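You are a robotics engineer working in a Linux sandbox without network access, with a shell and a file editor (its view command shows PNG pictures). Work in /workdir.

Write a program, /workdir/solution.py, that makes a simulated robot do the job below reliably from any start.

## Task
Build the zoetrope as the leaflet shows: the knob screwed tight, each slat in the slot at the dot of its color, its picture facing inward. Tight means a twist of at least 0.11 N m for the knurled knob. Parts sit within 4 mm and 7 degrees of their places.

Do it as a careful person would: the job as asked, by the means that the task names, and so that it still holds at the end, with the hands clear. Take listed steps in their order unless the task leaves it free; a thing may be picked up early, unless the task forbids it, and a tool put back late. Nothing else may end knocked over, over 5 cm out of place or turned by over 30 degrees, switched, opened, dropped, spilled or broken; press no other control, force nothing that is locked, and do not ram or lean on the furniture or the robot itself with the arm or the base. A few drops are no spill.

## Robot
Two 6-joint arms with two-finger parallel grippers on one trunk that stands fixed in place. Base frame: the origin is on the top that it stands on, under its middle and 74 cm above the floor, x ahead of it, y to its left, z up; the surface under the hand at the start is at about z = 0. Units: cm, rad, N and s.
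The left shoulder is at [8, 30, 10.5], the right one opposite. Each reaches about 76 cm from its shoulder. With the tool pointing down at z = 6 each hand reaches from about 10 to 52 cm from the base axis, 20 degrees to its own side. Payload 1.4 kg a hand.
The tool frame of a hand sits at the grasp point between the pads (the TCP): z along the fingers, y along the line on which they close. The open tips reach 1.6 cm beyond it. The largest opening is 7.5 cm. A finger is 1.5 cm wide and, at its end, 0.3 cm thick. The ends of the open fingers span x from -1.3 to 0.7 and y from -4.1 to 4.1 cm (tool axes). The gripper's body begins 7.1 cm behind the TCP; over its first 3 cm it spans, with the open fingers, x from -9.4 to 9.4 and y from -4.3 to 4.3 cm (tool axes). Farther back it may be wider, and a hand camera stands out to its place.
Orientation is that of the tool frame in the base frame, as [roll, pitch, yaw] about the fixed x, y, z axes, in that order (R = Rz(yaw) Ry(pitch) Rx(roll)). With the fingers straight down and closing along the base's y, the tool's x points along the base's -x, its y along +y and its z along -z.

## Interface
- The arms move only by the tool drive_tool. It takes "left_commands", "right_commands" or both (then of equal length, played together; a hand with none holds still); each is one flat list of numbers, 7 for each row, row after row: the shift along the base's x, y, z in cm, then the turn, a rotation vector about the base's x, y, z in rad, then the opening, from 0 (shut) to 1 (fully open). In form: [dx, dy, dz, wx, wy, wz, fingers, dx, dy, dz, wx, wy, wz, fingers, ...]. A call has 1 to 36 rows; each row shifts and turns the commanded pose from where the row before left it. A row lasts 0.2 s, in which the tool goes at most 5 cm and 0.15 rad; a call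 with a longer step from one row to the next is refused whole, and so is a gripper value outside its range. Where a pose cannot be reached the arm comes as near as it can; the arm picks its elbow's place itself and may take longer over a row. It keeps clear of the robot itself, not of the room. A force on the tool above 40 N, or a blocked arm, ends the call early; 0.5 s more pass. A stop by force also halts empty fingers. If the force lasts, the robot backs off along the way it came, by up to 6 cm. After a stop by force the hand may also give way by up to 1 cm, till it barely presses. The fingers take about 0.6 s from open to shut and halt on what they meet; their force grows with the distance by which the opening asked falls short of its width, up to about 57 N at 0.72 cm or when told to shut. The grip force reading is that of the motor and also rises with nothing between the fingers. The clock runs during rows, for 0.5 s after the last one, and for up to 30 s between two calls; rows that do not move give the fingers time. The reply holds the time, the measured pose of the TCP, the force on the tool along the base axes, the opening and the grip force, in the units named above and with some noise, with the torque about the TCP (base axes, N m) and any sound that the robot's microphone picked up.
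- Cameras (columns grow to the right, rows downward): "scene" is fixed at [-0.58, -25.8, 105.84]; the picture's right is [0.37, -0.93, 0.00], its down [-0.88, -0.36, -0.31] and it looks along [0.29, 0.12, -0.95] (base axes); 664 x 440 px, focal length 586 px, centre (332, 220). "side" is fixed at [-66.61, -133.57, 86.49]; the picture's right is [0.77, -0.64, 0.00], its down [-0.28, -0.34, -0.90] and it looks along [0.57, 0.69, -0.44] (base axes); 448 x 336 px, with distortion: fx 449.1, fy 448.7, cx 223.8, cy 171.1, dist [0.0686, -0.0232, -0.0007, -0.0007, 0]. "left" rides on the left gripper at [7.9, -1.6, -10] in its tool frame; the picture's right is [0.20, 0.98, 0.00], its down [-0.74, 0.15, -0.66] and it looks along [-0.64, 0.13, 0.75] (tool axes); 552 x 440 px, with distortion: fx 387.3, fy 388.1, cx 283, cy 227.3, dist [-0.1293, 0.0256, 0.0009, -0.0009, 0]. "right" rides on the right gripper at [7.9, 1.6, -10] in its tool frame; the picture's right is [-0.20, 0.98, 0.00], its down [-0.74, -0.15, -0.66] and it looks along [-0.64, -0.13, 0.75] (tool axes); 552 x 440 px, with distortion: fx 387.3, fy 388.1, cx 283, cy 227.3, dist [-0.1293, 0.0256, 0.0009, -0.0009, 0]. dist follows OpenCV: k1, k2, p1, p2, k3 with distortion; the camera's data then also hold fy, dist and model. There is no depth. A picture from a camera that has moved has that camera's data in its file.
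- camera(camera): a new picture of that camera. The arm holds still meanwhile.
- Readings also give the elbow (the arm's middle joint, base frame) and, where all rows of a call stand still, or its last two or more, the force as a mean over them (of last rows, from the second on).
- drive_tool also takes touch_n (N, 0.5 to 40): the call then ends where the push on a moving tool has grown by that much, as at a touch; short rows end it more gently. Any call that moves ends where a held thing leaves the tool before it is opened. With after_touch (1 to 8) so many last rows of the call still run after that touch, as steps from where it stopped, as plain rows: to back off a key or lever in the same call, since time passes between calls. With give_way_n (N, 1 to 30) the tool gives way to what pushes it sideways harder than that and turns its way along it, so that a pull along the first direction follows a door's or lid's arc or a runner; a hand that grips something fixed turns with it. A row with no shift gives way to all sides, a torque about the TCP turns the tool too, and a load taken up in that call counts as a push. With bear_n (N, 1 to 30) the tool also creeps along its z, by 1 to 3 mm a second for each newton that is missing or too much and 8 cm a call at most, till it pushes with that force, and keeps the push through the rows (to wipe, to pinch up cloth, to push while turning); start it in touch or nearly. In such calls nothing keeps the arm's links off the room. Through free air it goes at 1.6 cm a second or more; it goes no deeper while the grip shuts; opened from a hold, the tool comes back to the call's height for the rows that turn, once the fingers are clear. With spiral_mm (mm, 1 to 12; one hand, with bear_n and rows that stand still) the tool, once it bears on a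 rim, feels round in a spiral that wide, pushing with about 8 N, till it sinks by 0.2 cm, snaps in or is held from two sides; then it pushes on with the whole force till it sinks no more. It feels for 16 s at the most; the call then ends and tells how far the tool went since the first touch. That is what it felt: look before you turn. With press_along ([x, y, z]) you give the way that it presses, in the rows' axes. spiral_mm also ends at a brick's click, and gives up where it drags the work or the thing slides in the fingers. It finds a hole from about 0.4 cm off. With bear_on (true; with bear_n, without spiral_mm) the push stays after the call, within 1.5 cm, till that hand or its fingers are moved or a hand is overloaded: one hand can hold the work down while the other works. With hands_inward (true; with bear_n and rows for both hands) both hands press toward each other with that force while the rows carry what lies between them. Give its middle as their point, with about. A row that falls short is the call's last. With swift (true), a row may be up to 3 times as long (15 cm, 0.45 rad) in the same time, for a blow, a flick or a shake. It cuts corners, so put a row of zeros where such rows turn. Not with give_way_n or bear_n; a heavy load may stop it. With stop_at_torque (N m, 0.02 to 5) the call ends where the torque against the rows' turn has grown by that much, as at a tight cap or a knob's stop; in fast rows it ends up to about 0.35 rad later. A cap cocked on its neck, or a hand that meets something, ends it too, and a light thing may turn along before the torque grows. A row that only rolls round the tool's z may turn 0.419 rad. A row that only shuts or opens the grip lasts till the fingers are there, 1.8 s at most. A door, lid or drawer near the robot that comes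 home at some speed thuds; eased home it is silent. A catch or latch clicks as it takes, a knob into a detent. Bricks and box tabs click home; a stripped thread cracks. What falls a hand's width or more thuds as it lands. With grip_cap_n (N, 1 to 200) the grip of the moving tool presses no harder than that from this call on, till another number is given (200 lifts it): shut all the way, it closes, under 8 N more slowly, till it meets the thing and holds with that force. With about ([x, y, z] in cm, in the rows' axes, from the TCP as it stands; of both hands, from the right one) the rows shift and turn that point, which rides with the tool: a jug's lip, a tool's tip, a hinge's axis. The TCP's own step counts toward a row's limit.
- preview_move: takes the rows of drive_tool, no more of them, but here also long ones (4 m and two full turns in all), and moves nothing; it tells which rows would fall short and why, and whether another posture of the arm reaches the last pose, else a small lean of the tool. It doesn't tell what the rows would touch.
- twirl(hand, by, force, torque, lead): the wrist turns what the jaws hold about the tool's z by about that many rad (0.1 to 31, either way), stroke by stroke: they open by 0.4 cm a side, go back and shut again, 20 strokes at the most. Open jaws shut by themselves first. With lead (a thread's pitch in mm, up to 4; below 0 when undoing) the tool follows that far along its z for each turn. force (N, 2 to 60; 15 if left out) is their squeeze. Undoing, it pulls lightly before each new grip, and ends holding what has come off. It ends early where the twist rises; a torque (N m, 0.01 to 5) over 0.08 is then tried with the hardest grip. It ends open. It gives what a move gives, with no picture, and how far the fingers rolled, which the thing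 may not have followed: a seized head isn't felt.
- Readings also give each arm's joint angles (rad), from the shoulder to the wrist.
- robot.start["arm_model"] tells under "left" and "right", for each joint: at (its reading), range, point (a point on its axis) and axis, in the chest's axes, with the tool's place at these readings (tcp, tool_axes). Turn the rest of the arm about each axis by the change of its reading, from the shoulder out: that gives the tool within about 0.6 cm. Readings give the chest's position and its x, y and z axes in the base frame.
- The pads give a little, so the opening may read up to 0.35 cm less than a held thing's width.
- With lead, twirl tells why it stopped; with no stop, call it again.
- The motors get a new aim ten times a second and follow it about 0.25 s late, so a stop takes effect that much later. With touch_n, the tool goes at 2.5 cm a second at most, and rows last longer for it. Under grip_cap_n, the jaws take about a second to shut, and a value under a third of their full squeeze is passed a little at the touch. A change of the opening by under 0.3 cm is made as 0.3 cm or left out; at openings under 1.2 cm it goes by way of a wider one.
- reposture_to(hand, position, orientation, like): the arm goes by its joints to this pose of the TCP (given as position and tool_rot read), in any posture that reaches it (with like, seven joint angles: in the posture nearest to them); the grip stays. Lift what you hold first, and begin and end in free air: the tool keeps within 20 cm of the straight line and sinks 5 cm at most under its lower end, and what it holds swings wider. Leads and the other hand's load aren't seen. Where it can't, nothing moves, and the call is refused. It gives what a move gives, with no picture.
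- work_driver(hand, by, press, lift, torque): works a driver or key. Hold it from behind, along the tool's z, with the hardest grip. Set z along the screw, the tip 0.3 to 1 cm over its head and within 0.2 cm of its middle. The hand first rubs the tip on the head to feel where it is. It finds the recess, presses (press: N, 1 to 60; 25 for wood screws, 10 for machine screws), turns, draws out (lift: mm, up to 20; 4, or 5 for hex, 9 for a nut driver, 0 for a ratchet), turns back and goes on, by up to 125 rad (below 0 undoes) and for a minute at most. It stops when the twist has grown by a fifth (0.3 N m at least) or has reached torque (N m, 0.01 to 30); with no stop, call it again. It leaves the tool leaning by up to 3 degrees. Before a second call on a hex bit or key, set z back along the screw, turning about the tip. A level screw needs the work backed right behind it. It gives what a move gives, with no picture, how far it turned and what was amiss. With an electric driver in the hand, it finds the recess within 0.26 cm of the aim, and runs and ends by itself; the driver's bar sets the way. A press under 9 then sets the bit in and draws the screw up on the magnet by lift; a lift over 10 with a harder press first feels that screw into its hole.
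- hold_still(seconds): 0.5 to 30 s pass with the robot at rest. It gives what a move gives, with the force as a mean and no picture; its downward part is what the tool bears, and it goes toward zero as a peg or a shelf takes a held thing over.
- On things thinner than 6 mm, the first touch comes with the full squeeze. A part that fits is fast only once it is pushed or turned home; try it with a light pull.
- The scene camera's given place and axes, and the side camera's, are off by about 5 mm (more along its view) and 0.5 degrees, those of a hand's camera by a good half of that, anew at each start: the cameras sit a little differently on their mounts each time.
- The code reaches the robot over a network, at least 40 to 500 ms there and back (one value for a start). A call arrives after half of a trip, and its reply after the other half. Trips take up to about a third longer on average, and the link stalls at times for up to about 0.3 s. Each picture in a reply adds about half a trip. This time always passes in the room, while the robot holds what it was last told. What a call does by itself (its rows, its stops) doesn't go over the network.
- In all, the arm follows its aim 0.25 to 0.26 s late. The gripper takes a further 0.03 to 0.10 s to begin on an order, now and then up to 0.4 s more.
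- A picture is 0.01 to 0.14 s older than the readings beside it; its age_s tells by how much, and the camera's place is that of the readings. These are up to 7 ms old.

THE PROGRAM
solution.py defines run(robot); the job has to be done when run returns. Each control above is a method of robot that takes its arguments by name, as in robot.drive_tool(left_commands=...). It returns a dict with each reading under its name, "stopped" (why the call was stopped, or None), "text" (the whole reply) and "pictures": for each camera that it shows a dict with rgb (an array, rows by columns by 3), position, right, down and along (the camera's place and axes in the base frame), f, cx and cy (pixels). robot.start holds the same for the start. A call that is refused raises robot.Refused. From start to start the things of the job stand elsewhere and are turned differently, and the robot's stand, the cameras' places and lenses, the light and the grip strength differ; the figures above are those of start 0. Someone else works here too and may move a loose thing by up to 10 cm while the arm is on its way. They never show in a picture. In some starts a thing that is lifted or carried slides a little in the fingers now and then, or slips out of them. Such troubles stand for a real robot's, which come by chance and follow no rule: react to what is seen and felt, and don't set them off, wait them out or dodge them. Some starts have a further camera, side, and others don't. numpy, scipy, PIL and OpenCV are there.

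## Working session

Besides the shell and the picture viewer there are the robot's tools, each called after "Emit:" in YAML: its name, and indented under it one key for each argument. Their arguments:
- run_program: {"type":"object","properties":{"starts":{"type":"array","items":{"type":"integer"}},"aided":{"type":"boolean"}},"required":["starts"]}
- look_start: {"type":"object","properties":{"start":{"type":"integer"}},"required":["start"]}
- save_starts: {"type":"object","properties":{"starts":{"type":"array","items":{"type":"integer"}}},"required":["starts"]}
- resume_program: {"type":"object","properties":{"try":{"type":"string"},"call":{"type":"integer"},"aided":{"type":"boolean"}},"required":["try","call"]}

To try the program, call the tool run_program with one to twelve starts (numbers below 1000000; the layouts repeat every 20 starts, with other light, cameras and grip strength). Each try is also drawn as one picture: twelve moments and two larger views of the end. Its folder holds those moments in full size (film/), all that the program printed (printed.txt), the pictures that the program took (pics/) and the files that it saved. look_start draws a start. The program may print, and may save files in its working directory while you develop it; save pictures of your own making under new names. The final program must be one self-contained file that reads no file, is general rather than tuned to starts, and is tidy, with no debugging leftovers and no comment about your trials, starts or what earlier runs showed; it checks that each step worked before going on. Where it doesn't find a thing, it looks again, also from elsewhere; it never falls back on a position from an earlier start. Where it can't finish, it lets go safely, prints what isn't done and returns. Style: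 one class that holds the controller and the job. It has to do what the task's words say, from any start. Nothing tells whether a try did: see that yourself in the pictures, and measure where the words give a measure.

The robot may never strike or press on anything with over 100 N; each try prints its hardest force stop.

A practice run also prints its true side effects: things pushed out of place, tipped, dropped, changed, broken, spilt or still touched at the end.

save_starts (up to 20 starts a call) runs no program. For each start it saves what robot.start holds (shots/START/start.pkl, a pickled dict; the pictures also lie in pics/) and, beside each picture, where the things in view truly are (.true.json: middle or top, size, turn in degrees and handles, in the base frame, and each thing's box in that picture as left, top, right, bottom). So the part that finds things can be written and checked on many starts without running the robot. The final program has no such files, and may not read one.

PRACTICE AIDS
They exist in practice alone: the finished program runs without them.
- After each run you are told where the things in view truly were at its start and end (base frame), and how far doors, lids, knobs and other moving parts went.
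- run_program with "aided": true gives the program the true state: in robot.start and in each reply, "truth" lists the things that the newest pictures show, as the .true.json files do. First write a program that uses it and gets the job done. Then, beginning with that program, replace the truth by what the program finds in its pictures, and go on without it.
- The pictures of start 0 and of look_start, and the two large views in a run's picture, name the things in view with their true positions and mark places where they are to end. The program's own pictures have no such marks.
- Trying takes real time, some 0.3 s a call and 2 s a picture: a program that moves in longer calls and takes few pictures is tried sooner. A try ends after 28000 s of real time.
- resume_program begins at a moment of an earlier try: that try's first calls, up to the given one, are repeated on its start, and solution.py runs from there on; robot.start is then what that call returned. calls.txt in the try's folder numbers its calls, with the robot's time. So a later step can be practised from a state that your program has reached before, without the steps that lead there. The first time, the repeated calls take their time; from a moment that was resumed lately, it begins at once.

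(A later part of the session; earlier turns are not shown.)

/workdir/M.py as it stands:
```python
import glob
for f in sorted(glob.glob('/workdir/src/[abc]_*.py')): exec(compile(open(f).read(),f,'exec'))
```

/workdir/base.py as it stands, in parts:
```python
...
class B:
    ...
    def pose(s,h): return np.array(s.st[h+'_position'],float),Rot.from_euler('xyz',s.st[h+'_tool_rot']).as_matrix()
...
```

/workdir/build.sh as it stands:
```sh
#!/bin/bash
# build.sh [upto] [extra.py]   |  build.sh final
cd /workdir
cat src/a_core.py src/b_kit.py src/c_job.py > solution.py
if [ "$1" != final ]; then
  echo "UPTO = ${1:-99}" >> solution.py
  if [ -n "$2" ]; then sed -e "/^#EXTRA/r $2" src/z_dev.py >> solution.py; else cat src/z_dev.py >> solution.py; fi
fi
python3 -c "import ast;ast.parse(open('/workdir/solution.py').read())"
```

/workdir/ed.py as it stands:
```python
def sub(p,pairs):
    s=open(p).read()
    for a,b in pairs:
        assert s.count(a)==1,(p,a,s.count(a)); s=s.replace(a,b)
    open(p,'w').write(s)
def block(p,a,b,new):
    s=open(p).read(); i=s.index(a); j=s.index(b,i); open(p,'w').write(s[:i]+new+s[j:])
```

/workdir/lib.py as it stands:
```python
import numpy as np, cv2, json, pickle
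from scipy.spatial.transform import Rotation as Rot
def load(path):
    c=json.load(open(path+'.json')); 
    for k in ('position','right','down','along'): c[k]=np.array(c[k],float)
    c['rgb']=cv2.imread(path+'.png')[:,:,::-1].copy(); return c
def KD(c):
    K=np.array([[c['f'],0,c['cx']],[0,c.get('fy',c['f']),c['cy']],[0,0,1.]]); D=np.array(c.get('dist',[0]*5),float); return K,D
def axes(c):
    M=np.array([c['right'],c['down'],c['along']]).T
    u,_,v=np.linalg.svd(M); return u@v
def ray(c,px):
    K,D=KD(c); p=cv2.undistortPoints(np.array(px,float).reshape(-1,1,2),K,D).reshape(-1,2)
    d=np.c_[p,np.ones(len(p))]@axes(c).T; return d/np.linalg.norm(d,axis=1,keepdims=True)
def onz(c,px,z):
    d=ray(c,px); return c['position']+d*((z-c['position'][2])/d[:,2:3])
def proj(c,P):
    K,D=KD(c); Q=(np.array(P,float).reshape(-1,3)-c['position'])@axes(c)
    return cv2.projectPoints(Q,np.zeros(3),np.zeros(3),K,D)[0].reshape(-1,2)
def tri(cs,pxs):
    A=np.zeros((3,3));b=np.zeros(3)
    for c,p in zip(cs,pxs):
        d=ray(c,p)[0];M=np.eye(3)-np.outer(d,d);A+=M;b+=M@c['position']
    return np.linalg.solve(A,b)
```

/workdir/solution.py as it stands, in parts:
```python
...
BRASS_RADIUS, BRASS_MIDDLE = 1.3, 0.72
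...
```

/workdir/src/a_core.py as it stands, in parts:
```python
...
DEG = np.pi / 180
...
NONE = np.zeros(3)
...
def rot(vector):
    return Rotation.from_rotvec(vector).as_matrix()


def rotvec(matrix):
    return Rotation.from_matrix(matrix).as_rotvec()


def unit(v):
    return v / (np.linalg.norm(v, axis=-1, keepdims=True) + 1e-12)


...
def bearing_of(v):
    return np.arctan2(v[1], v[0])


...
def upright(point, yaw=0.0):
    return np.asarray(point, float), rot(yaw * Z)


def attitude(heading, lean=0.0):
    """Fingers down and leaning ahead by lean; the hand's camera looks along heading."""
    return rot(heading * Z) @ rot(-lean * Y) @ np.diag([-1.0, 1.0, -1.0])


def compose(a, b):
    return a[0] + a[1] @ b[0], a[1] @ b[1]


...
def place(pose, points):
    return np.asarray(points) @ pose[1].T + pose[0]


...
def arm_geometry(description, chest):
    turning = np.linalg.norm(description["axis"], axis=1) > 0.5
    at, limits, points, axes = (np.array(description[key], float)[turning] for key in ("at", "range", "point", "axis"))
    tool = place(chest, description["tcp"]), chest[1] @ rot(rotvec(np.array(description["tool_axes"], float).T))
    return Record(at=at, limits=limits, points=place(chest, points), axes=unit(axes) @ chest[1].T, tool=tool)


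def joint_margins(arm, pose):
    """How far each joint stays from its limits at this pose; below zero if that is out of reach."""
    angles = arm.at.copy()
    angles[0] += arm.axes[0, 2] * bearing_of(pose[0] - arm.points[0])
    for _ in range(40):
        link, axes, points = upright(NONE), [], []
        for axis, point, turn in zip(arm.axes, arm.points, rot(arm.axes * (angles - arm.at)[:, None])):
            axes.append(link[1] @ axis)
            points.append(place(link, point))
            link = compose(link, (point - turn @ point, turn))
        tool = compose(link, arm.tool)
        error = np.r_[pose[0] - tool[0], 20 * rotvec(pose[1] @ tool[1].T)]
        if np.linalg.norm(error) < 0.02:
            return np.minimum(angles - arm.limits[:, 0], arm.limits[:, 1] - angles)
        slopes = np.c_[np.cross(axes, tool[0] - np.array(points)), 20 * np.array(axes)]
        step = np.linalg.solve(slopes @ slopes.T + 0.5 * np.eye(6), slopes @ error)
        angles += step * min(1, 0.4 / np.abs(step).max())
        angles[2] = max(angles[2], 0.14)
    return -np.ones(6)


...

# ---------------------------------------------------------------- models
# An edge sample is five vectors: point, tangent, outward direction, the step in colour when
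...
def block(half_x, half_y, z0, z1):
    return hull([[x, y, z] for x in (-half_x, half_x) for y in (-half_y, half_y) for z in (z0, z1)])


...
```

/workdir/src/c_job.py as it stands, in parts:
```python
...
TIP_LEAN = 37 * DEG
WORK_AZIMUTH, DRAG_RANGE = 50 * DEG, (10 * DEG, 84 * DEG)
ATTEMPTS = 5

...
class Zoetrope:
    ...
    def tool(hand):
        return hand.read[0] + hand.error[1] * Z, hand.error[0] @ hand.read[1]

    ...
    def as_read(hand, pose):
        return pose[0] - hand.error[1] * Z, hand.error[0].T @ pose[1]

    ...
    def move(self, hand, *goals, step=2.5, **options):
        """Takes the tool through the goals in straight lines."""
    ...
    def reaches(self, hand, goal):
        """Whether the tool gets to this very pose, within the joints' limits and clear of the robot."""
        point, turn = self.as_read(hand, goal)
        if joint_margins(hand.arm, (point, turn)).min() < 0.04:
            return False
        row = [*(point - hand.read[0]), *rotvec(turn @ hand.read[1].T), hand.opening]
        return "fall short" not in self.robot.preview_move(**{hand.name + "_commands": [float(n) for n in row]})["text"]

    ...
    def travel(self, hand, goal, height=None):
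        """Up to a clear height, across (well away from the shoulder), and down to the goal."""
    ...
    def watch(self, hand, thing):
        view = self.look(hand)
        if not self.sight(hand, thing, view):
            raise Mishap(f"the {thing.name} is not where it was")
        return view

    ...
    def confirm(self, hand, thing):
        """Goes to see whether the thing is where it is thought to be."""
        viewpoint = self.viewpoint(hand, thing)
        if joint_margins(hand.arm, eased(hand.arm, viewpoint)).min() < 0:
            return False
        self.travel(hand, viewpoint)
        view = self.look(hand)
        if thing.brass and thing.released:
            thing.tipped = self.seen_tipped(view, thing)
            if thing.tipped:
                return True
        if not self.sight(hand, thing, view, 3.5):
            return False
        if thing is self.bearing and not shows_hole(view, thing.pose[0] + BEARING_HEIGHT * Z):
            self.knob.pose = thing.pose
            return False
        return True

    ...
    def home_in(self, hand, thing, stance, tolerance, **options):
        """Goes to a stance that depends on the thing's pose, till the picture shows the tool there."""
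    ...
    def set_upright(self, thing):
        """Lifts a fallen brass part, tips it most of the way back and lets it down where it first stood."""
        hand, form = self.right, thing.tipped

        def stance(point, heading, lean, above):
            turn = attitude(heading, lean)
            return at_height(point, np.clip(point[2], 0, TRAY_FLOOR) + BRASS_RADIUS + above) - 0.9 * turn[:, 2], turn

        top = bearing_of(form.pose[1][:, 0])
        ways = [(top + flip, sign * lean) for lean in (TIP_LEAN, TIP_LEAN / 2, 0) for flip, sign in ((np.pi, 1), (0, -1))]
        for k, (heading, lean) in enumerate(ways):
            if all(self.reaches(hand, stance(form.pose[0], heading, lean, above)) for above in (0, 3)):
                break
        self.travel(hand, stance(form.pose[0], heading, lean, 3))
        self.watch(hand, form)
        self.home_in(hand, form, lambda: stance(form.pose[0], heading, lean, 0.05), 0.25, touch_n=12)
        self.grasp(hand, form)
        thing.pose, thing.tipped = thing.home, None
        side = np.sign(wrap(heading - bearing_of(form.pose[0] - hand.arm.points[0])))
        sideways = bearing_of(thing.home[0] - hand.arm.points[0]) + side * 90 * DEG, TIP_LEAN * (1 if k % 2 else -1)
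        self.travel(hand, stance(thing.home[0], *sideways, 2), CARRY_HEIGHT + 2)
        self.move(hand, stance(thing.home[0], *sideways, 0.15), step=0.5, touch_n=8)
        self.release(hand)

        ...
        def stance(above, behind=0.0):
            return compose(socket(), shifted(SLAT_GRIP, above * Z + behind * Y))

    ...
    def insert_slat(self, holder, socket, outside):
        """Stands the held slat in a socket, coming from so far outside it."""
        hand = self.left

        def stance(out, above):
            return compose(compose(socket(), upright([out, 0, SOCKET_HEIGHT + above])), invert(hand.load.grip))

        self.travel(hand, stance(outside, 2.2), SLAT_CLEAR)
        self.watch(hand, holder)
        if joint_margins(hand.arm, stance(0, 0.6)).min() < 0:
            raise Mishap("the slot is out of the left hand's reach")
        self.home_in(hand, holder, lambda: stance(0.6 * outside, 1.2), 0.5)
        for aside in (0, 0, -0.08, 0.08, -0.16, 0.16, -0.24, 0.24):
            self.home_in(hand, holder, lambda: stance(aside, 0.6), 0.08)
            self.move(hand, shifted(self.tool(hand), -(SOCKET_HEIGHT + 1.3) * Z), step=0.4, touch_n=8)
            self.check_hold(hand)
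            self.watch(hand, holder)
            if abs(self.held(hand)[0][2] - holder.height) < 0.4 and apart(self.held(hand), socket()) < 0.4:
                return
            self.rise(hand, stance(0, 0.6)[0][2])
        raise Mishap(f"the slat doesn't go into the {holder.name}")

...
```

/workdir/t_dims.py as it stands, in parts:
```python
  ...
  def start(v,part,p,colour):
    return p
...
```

```bash
cd /workdir && for d in runs/019*; do echo $d; grep "STATE\|MISHAP\|out of reach\|=====\|Trace" $d/log.txt | cut -c1-260; done
```

```text
runs/019_start192
[0 t0] ===== calibrating the cameras
[26 t46]  r set_upright<tipit<f 4 d [ 0.1  -0.02 -1.61] p [18.16, -38.95, 3.29] F [-0.5, -0.4, -0.2] o 2.41 {'touch_n': 8} ['right hand out of reach, approached as far as the arm can: row 3 (row 3: joint 6 at its end (1 is at the shoulder); short by 0.4 cm and
[28 t49]  r rise<release<set_upright 6 d [0.   0.   9.68] p [18.47, -38.91, 8.77] F [0.9, -0.5, -0.2] o 4.21  ['right hand out of reach, approached as far as the arm can: row 3 (row 3: joint 6 at its end (1 is at the shoulder); short by 0.6 cm and 0.052 rad)']
[28 t49] MISHAP tip bearing the right hand was stopped: out of reach
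[29 t50]  r rise<release<free_hands 2 d [0.   0.   4.16] p [18.71, -38.89, 9.82] F [0.1, -0.8, 0.5] o 4.21  ['right hand out of reach, approached as far as the arm can: row 1 (row 1: joint 6 at its end (1 is at the shoulder); short by 1.1 cm and 0.052 rad)'] 
[29 t50] MISHAP freeing the hands the right hand was stopped: out of reach
[31 t52]  r travel<park<f 25 d [11.3  -7.1   9.12] p [18.84, -38.79, 10.11] F [-0.5, -0.6, 1.5] o 4.21  ['right hand out of reach, approached as far as the arm can: row 1 (row 1: joint 6 at its end (1 is at the shoulder); short by 0.9 cm and 0.087 rad)'] 
[31 t52] MISHAP clearing away the right hand was stopped: out of reach
runs/019_start65
[0 t0] ===== calibrating the cameras
[35 t46] STATE bearing (array([ 25.84, -42.43,   0.29]), 60, np.float64(-120.32926875008827)) [([25.8, -42.3, 1.6], 152.0, 90)]
[48 t69] STATE bearing None [([26.5, -42.2, 1.1], 78.0, 0)]
[65 t93] STATE knob (array([ 24.55, -54.15,   0.47]), 66, np.float64(179.99654415928825)) [([24.4, -53.8, 1.5], 177.0, 180)]
[78 t115] STATE knob (array([ 25.34, -54.3 ,   0.39]), 66, np.float64(46.9574828295798)) [([25.5, -53.7, 1.6], 132.0, 88)]
[92 t127] MISHAP tip knob the right hand doesn't get to the knob
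```

```bash
cd /workdir && cat > t_r3.py <<'EOF'
from fv import *
st=pickle.load(open('shots/0/start.pkl','rb'))
chest=np.array(st["chest position"],float),np.eye(3)
arm=arm_geometry(st['arm_model']['right'],chest); print(arm.limits.T, arm.axes[5]@arm.tool[1])
for r in (13,20,28):
  for lean in (37,20,0,-20,-37):
    print(r,lean,' '.join('%5.2f'%joint_margins(arm,(arm.points[0]*[1,1,0]+[r,0,2.5],attitude(h*DEG,lean*DEG))).min() for h in range(-135,136,15)))
EOF
python3 t_r3.py; tail -n +8 runs/019_start65/log.txt | grep -v "sight\|STATE" | cut -c1-135 | sed -n 8,44p
```

```text
[[-2.58 -1.54  0.03 -1.54  0.03 -2.06]
 [ 3.02  2.06  3.05  1.54  3.11  2.06]] [ 0. -0.  1.]
13 37 -0.64 -0.48 -0.29 -0.07  0.19  0.38  0.31  0.26  0.23  0.21  0.23  0.26  0.31  0.38  0.19 -0.07 -0.29 -0.48 -0.64
13 20 -0.41 -0.16  0.09  0.36  0.44  0.42  0.40  0.38  0.37  0.36  0.37  0.38  0.40  0.42  0.44  0.36  0.09 -0.16 -0.40
13 0  0.01  0.30  0.43  0.46  0.49  0.51  0.53  0.55  0.56  0.56  0.56  0.55  0.53  0.51  0.49  0.46  0.43  0.30  0.01
13 -20  0.28  0.35  0.42  0.50  0.48  0.46  0.44  0.42  0.41  0.41  0.41  0.42  0.44  0.46  0.48  0.50  0.42  0.35  0.28
13 -37  0.23  0.34  0.45  0.46  0.41  0.35  0.31  0.28  0.26  0.25  0.26  0.28  0.31  0.35  0.41  0.46  0.45  0.34  0.23
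20 37 -0.58 -0.38 -0.16  0.10  0.40  0.51  0.42  0.34  0.30  0.28  0.30  0.35  0.42  0.51  0.40  0.10 -0.16 -0.38 -0.58
20 20 -0.38 -0.13  0.13  0.41  0.63  0.60  0.56  0.54  0.53  0.52  0.53  0.54  0.56  0.60  0.63  0.41  0.13 -0.13 -0.38
20 0 -0.11  0.18  0.45  0.61  0.62  0.62  0.63  0.63  0.63  0.63  0.63  0.63  0.63  0.62  0.62  0.61  0.45  0.18 -0.11
20 -20  0.17  0.48  0.59  0.59  0.52  0.47  0.42  0.38  0.36  0.35  0.36  0.38  0.42  0.47  0.52  0.59  0.59  0.48  0.18
20 -37  0.28  0.45  0.61  0.51  0.40  0.30  0.22  0.17  0.13  0.12  0.13  0.17  0.23  0.30  0.40  0.51  0.61  0.45  0.28
28 37 -0.54 -0.32 -0.08  0.21  0.52  0.75  0.64  0.56  0.50  0.49  0.50  0.56  0.64  0.75  0.52  0.21 -0.08 -0.32 -0.54
28 20 -0.37 -0.11  0.16  0.43  0.68  0.78  0.83  0.80  0.79  0.78  0.79  0.80  0.83  0.78  0.68  0.43  0.16 -0.11 -0.37
28 0 -0.17  0.11  0.38  0.62  0.61  0.61  0.60  0.59  0.59  0.59  0.59  0.59  0.60  0.61  0.61  0.62  0.38  0.11 -0.17
28 -20 -0.00  0.31  0.59  0.59  0.49  0.39  0.32  0.26  0.23  0.21  0.23  0.26  0.32  0.39  0.49  0.59  0.59  0.31 -0.00
28 -37  0.11  0.46  0.70  0.50  0.33  0.18  0.06 -0.02 -0.08 -0.10 -0.08 -0.02  0.06  0.18  0.33  0.50  0.70  0.46  0.11
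[29 t35]  r fingers<grasp<set_upright 3 d [0. 0. 0.] p [26.13, -42.35, 2.21] F [0.2, 0.3, 0.0] o 2.45   
[30 t38]  r travel<set_upright<tipit 13 d [-0.42 -0.67  2.2 ] p [25.69, -43.27, 4.27] F [-0.4, 1.1, -0.5] o 2.45   
[31 t40]  r set_upright<tipit<f 4 d [ 0.02  0.25 -1.71] p [25.53, -42.91, 3.0] F [-0.6, -0.3, 0.1] o 2.45 {'touch_n': 8} ["stopped in r
[32 t41]  r fingers<release<set_upright 3 d [0. 0. 0.] p [25.55, -42.87, 3.0] F [-0.2, -0.3, 0.1] o 4.25 {'grip_cap_n': 200}  
[33 t43]  r rise<release<set_upright 4 d [0.   0.   9.99] p [25.68, -42.93, 12.83] F [-0.4, 1.4, -1.1] o 4.25   
[34 t46]  r travel<confirm<find 14 d [-0.46  2.21  0.16] p [25.25, -40.76, 13.26] F [0.6, -0.7, 0.9] o 4.25   
[38 t53]  r travel<set_upright<tipit 28 d [ 0.42 -2.11 -7.96] p [25.61, -42.71, 5.36] F [0.6, -0.3, 1.1] o 4.25   
[40 t55]  r home_in<set_upright<tipit 2 d [-0.03 -0.1  -2.93] p [25.62, -42.89, 2.4] F [1.0, 0.7, 0.2] o 4.25 {'touch_n': 12}  
[42 t56]  r fingers<grasp<set_upright 3 d [0. 0. 0.] p [25.66, -42.87, 2.39] F [-0.2, -0.7, -0.7] o 2.5   
[43 t59]  r travel<set_upright<tipit 13 d [0.63 0.77 2.02] p [26.3, -42.08, 4.31] F [-1.5, 0.0, -0.7] o 2.5   
[44 t61]  r set_upright<tipit<f 4 d [-0.01 -0.02 -1.75] p [26.4, -42.09, 2.65] F [0.1, 0.6, -0.7] o 2.5 {'touch_n': 8}  
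[45 t62]  r fingers<release<set_upright 3 d [0. 0. 0.] p [26.37, -42.08, 2.68] F [-0.3, -0.2, -0.1] o 4.3 {'grip_cap_n': 200}  
[46 t64]  r rise<release<set_upright 5 d [ 0.    0.   10.31] p [26.38, -42.08, 12.88] F [1.0, 0.0, -0.7] o 4.3   
[47 t69]  r travel<confirm<find 25 d [-1.16  1.36  0.11] p [24.98, -40.85, 13.04] F [1.2, -0.9, 0.9] o 4.3   
[49 t72]  r travel<confirm<find 8 d [13.16 -6.29 -0.02] p [38.34, -47.18, 13.17] F [-1.7, 1.0, -0.5] o 4.3   
[51 t74]  r travel<confirm<find 8 d [-13.36  -3.47  -0.17] p [24.81, -50.71, 12.9] F [0.4, -1.0, 0.7] o 4.8   
[55 t79]  r travel<set_upright<tipit 17 d [ 1.63 -2.08 -7.49] p [26.53, -52.64, 5.51] F [0.4, -0.3, 1.1] o 4.8   
[57 t81]  r home_in<set_upright<tipit 2 d [-0.39 -0.1  -3.07] p [26.24, -52.63, 2.37] F [-2.2, 1.0, 0.0] o 4.8 {'touch_n': 12}  
[59 t82]  r fingers<grasp<set_upright 3 d [0. 0. 0.] p [26.18, -52.74, 2.34] F [-1.2, 0.9, -0.3] o 2.5   
[60 t85]  r travel<set_upright<tipit 13 d [-0.67 -0.79  2.07] p [25.46, -53.63, 4.33] F [0.6, 1.7, -1.1] o 2.5   
[61 t87]  r set_upright<tipit<f 4 d [ 0.05  0.1  -1.77] p [25.73, -53.26, 3.09] F [-1.5, -1.3, 3.9] o 2.5 {'touch_n': 8}  
[62 t89]  r fingers<release<set_upright 3 d [0. 0. 0.] p [25.73, -53.28, 3.11] F [-0.2, -0.3, -0.6] o 4.3 {'grip_cap_n': 200}  
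[63 t90]  r rise<release<set_upright 4 d [0.   0.   9.88] p [25.66, -53.39, 12.74] F [0.0, -0.4, -1.1] o 4.3   
[64 t93]  r travel<confirm<find 14 d [0.06 2.2  0.25] p [25.69, -51.24, 12.76] F [0.0, -0.9, 0.4] o 4.3   
[68 t99]  r travel<set_upright<tipit 20 d [-0.76 -2.87 -7.21] p [24.89, -54.04, 5.67] F [-1.0, 1.1, 0.7] o 4.3   
[70 t101]  r home_in<set_upright<tipit 2 d [-0.29  0.16 -3.07] p [24.65, -53.92, 2.66] F [0.1, -0.6, 0.3] o 4.3 {'touch_n': 12}  
[72 t102]  r fingers<grasp<set_upright 3 d [0. 0. 0.] p [24.61, -53.95, 2.64] F [0.1, -1.0, 1.7] o 2.5   
[73 t105]  r travel<set_upright<tipit 12 d [0.9  0.42 1.77] p [25.56, -53.75, 4.26] F [0.0, -0.1, -0.8] o 2.5   
[74 t107]  r set_upright<tipit<f 4 d [-0.05  0.22 -1.7 ] p [25.5, -53.47, 2.89] F [-0.9, 0.9, 1.0] o 2.5 {'touch_n': 8} ["stopped in ro
[75 t108]  r fingers<release<set_upright 3 d [0. 0. 0.] p [25.49, -53.49, 2.9] F [0.4, 0.5, 0.5] o 4.3 {'grip_cap_n': 200}  
[76 t110]  r rise<release<set_upright 5 d [ 0.    0.   10.09] p [25.42, -53.51, 13.01] F [1.1, -0.6, -0.4] o 4.3   
[77 t115]  r travel<confirm<find 25 d [ 0.3   2.32 -0.02] p [25.8, -51.19, 12.96] F [-1.0, 1.4, -0.7] o 4.3   
[81 t120]  r travel<set_upright<tipit 16 d [ 0.02 -2.67 -7.53] p [25.76, -53.79, 5.43] F [-2.2, 0.9, -1.9] o 4.3   
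[83 t122]  r home_in<set_upright<tipit 2 d [-0.01 -0.09 -3.01] p [25.74, -53.85, 2.44] F [0.5, -0.4, 1.0] o 4.3 {'touch_n': 12}  
[85 t123]  r home_in<set_upright<tipit 1 d [-0.81 -0.64 -0.41] p [25.23, -54.48, 2.16] F [3.6, 2.6, 8.5] o 4.28 {'touch_n': 12}  
[87 t124]  r home_in<set_upright<tipit 1 d [-0.41 -0.31 -0.13] p [24.97, -54.84, 2.12] F [3.8, 3.1, 10.8] o 4.28 {'touch_n': 12}  
[89 t126]  r home_in<set_upright<tipit 1 d [-0.64 -0.52 -0.12] p [24.41, -55.7, 2.1] F [4.0, 4.5, 14.1] o 4.28 {'touch_n': 12}  
```

```bash
cd /workdir && python3 - <<'EOF'
from ed import *
block('src/a_core.py','def joint_margins','# ---------------------------------------------------------------- models','''def joint_angles(arm, pose):
    """The angles that give this pose, limits aside; None if the arm is too short for it."""
    angles = arm.at.copy()
    angles[0] += arm.axes[0, 2] * bearing_of(pose[0] - arm.points[0])
    for _ in range(40):
        link, axes, points = upright(NONE), [], []
        for axis, point, turn in zip(arm.axes, arm.points, rot(arm.axes * (angles - arm.at)[:, None])):
            axes.append(link[1] @ axis)
            points.append(place(link, point))
            link = compose(link, (point - turn @ point, turn))
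        tool = compose(link, arm.tool)
        error = np.r_[pose[0] - tool[0], 20 * rotvec(pose[1] @ tool[1].T)]
        if np.linalg.norm(error) < 0.02:
            return angles
        slopes = np.c_[np.cross(axes, tool[0] - np.array(points)), 20 * np.array(axes)]
        step = np.linalg.solve(slopes @ slopes.T + 0.5 * np.eye(6), slopes @ error)
        angles += step * min(1, 0.4 / np.abs(step).max())
        angles[2] = max(angles[2], 0.14)
    return None


def eased(arm, pose):
    """The pose, with the tool tipped away from the shoulder and rolled back as far as it takes to reach it."""
    axis = unit(np.cross(pose[0] - arm.points[0], Z))
    for tip in np.arange(0, 50, 2) * DEG:
        turn = rot(tip * axis) @ pose[1]
        angles = joint_angles(arm, (pose[0], turn))
        if angles is not None:
            excess = angles - np.clip(angles, arm.limits[:, 0] + 0.035, arm.limits[:, 1] - 0.035)
            if not excess[:5].any():
                return pose[0], turn @ rot(-excess[5] * Z)
    return pose


def strain(arm, pose):
    """By what angle the tool has to be eased at this pose; infinite where that doesn't help."""
    point, turn = eased(arm, pose)
    return np.inf if joint_angles(arm, (point, turn)) is None else np.linalg.norm(rotvec(turn @ pose[1].T))


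''')
sub('src/c_job.py',[
("if joint_margins(hand.arm, (point, turn)).min() < 0.04:","if strain(hand.arm, (point, turn)) > 0.01:"),
("if joint_margins(hand.arm, eased(hand.arm, viewpoint)).min() < 0:","if strain(hand.arm, viewpoint) > 25 * DEG:"),
("if joint_margins(hand.arm, stance(0, 0.6)).min() < 0:","if strain(hand.arm, self.as_read(hand, stance(0, 0.6))) > 5 * DEG:"),
("+ BRASS_RADIUS + above) - 0.9 * turn[:, 2], turn","+ BRASS_RADIUS + above) - 1.05 * turn[:, 2], turn"),
('''        self.travel(hand, stance(form.pose[0], heading, lean, 3))
        self.watch(hand, form)
        self.home_in(hand, form, lambda: stance(form.pose[0], heading, lean, 0.05), 0.25, touch_n=12)
''','''        self.travel(hand, stance(form.pose[0], heading, lean, 3))
        self.watch(hand, form)
        self.move(hand, stance(form.pose[0], heading, lean, 2), stance(form.pose[0], heading, lean, 0), step=0.5, touch_n=8)
'''),
("side * 90 * DEG, TIP_LEAN","side * 60 * DEG, TIP_LEAN"),
])
EOF
./build.sh 1 x_tip.py; sed -i 's/^ATTEMPTS = 5/ATTEMPTS = 1/' solution.py
```

```text
(no output)
```

Emit:
run_program:
  starts: [150,192]
  aided: true

```text
start 150: the program ran to its end; ended at 160 s after 80 calls; force stops 0; side effects: none; picture: runs/020_start150/film.png
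truly, at the start (base frame, cm): zoetrope foot middle [30.4, -7.9, 4.6], turned 37.0 degrees; brass bearing middle [25.0, -34.5, 1.1], turned 90.0 degrees; slotted disc middle [38.5, -39.5, 1.9], turned -90.0 degrees; red slat middle [32.0, 19.2, 5.4], turned -89.0 degrees; orange slat middle [45.1, 26.4, 5.4], turned -89.0 degrees; yellow slat middle [25.3, 26.1, 5.4], turned -89.0 degrees; green slat middle [38.6, 19.3, 5.4], turned -89.0 degrees; teal slat middle [25.6, 12.1, 5.4], turned -89.0 degrees; blue slat middle [45.4, 12.4, 5.4], turned -89.0 degrees; purple slat middle [32.2, 12.2, 5.4], turned -89.0 degrees; pink slat middle [25.4, 19.1, 5.4], turned -89.0 degrees; brown slat middle [38.3, 26.3, 5.4], turned -89.0 degrees; white slat middle [31.9, 26.2, 5.4], turned -89.0 degrees; knurled knob middle [25.0, -44.5, 1.5], turned 90.0 degrees; green audio plug middle [39.1, 36.0, 1.1], turned 90.0 degrees; green audio plug middle [44.1, 38.4, 1.1], turned 90.0 degrees
truly, at the end (base frame, cm): zoetrope foot middle [30.4, -7.9, 4.6], turned 37.0 degrees; brass bearing middle [25.3, -34.9, 1.1], turned 64.0 degrees; slotted disc middle [38.0, -40.4, 1.9], turned -87.0 degrees; red slat middle [32.1, 19.2, 5.4], turned -89.0 degrees; orange slat middle [45.1, 26.4, 5.4], turned -89.0 degrees; yellow slat middle [25.3, 26.1, 5.4], turned -89.0 degrees; green slat middle [38.6, 19.3, 5.4], turned -89.0 degrees; teal slat middle [25.6, 12.1, 5.4], turned -89.0 degrees; blue slat middle [45.4, 12.4, 5.4], turned -89.0 degrees; purple slat middle [32.2, 12.2, 5.4], turned -89.0 degrees; pink slat middle [25.5, 19.1, 5.4], turned -89.0 degrees; brown slat middle [38.7, 26.3, 5.4], turned -89.0 degrees; white slat middle [31.9, 26.2, 5.4], turned -89.0 degrees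; knurled knob middle [24.9, -44.9, 1.5], turned -4.0 degrees; blue audio lead middle [31.1, 46.2, 0.6]; red audio lead middle [31.1, 41.8, 0.6]
The zoetrope is built.

start 192: the program ran to its end; ended at 169 s after 99 calls; force stops 0; side effects: none; picture: runs/020_start192/film.png
truly, at the start (base frame, cm): zoetrope foot middle [25.8, -21.7, 4.6], turned -178.0 degrees; brass bearing middle [18.5, -38.4, 1.1], turned 92.0 degrees; slotted disc middle [32.1, -43.0, 1.9], turned -88.0 degrees; red slat middle [26.4, 14.5, 5.4], turned -90.0 degrees; orange slat middle [39.6, 21.5, 5.4], turned -90.0 degrees; yellow slat middle [19.8, 21.5, 5.4], turned -90.0 degrees; green slat middle [33.0, 14.5, 5.4], turned -90.0 degrees; teal slat middle [19.8, 7.5, 5.4], turned -90.0 degrees; blue slat middle [39.6, 7.5, 5.4], turned -90.0 degrees; purple slat middle [26.4, 7.5, 5.4], turned -90.0 degrees; pink slat middle [19.8, 14.5, 5.4], turned -90.0 degrees; brown slat middle [33.0, 21.5, 5.4], turned -90.0 degrees; white slat middle [26.4, 21.5, 5.4], turned -90.0 degrees; knurled knob middle [18.8, -48.4, 1.5], turned 92.0 degrees; green audio plug middle [39.1, 33.4, 1.1], turned 90.0 degrees; green audio plug middle [34.1, 31.0, 1.1], turned 90.0 degrees
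truly, at the end (base frame, cm): zoetrope foot middle [25.8, -21.7, 4.6], turned -178.0 degrees; brass bearing middle [19.4, -38.2, 1.1], turned 42.0 degrees; slotted disc middle [32.3, -43.5, 1.9], turned -89.0 degrees; red slat middle [26.4, 14.5, 5.4], turned -90.0 degrees; orange slat middle [39.6, 21.5, 5.4], turned -90.0 degrees; yellow slat middle [19.8, 21.5, 5.4], turned -90.0 degrees; green slat middle [33.0, 14.5, 5.4], turned -90.0 degrees; teal slat middle [19.8, 7.5, 5.4], turned -90.0 degrees; blue slat middle [39.6, 7.5, 5.4], turned -90.0 degrees; purple slat middle [26.4, 7.5, 5.4], turned -90.0 degrees; pink slat middle [19.8, 14.5, 5.4], turned -90.0 degrees; brown slat middle [33.0, 21.5, 5.4], turned -90.0 degrees; white slat middle [26.4, 21.5, 5.4], turned -90.0 degrees; knurled knob middle [18.7, -48.5, 1.5], turned 176.0 degrees; yellow audio plug middle [34.1, 44.2, 1.1], turned 90.0 degrees; yellow audio lead middle [26.1, 45.6, 0.6]
The zoetrope is built.
```

```bash
cd /workdir && for d in runs/020*; do echo $d; grep "STATE\|MISHAP\|out of reach\|=====\|Trace" $d/log.txt | cut -c1-260; done
```

```text
runs/020_start150
[0 t0] ===== calibrating the cameras
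[26 t48] STATE bearing (array([ 25.34, -35.31,   0.16]), 60, np.float64(-136.03978148633243)) [([25.4, -34.4, 1.6], 137.0, 90)]
[38 t73] STATE bearing None [([25.3, -34.9, 1.1], 64.0, 0)]
[54 t102] STATE knob (array([ 24.04, -48.81,   0.26]), 66, np.float64(30.006074672973348)) [([24.9, -47.7, 1.5], -114.0, 180)]
[66 t128] STATE knob (array([ 24.51, -45.78,   0.24]), 66, np.float64(-161.0458023346978)) [([25.0, -44.8, 1.6], -64.0, 88)]
[78 t154] STATE knob None [([24.9, -44.9, 1.5], -4.0, 0)]
runs/020_start192
[0 t0] ===== calibrating the cameras
[29 t54] STATE bearing (array([ 18.34, -39.04,   0.14]), 60, np.float64(-153.99198121603763)) [([18.5, -38.6, 1.6], 115.0, 90)]
[45 t78] STATE bearing None [([19.4, -38.2, 1.1], 42.0, 0)]
[61 t104] STATE knob (array([ 18.58, -49.06,   0.27]), 66, np.float64(-118.86382358032712)) [([18.6, -48.8, 1.6], 149.0, 88)]
[73 t125] STATE knob (array([ 18.35, -49.63,   0.42]), 66, np.float64(-59.99987591502406)) [([18.5, -49.2, 1.5], 177.0, 180)]
[85 t144] STATE knob (array([ 19.12, -48.  ,   0.41]), 66, np.float64(-117.4763710574004)) [([19.2, -47.8, 1.6], 152.0, 88)]
[97 t163] STATE knob None [([18.7, -48.5, 1.5], 176.0, 0)]
```

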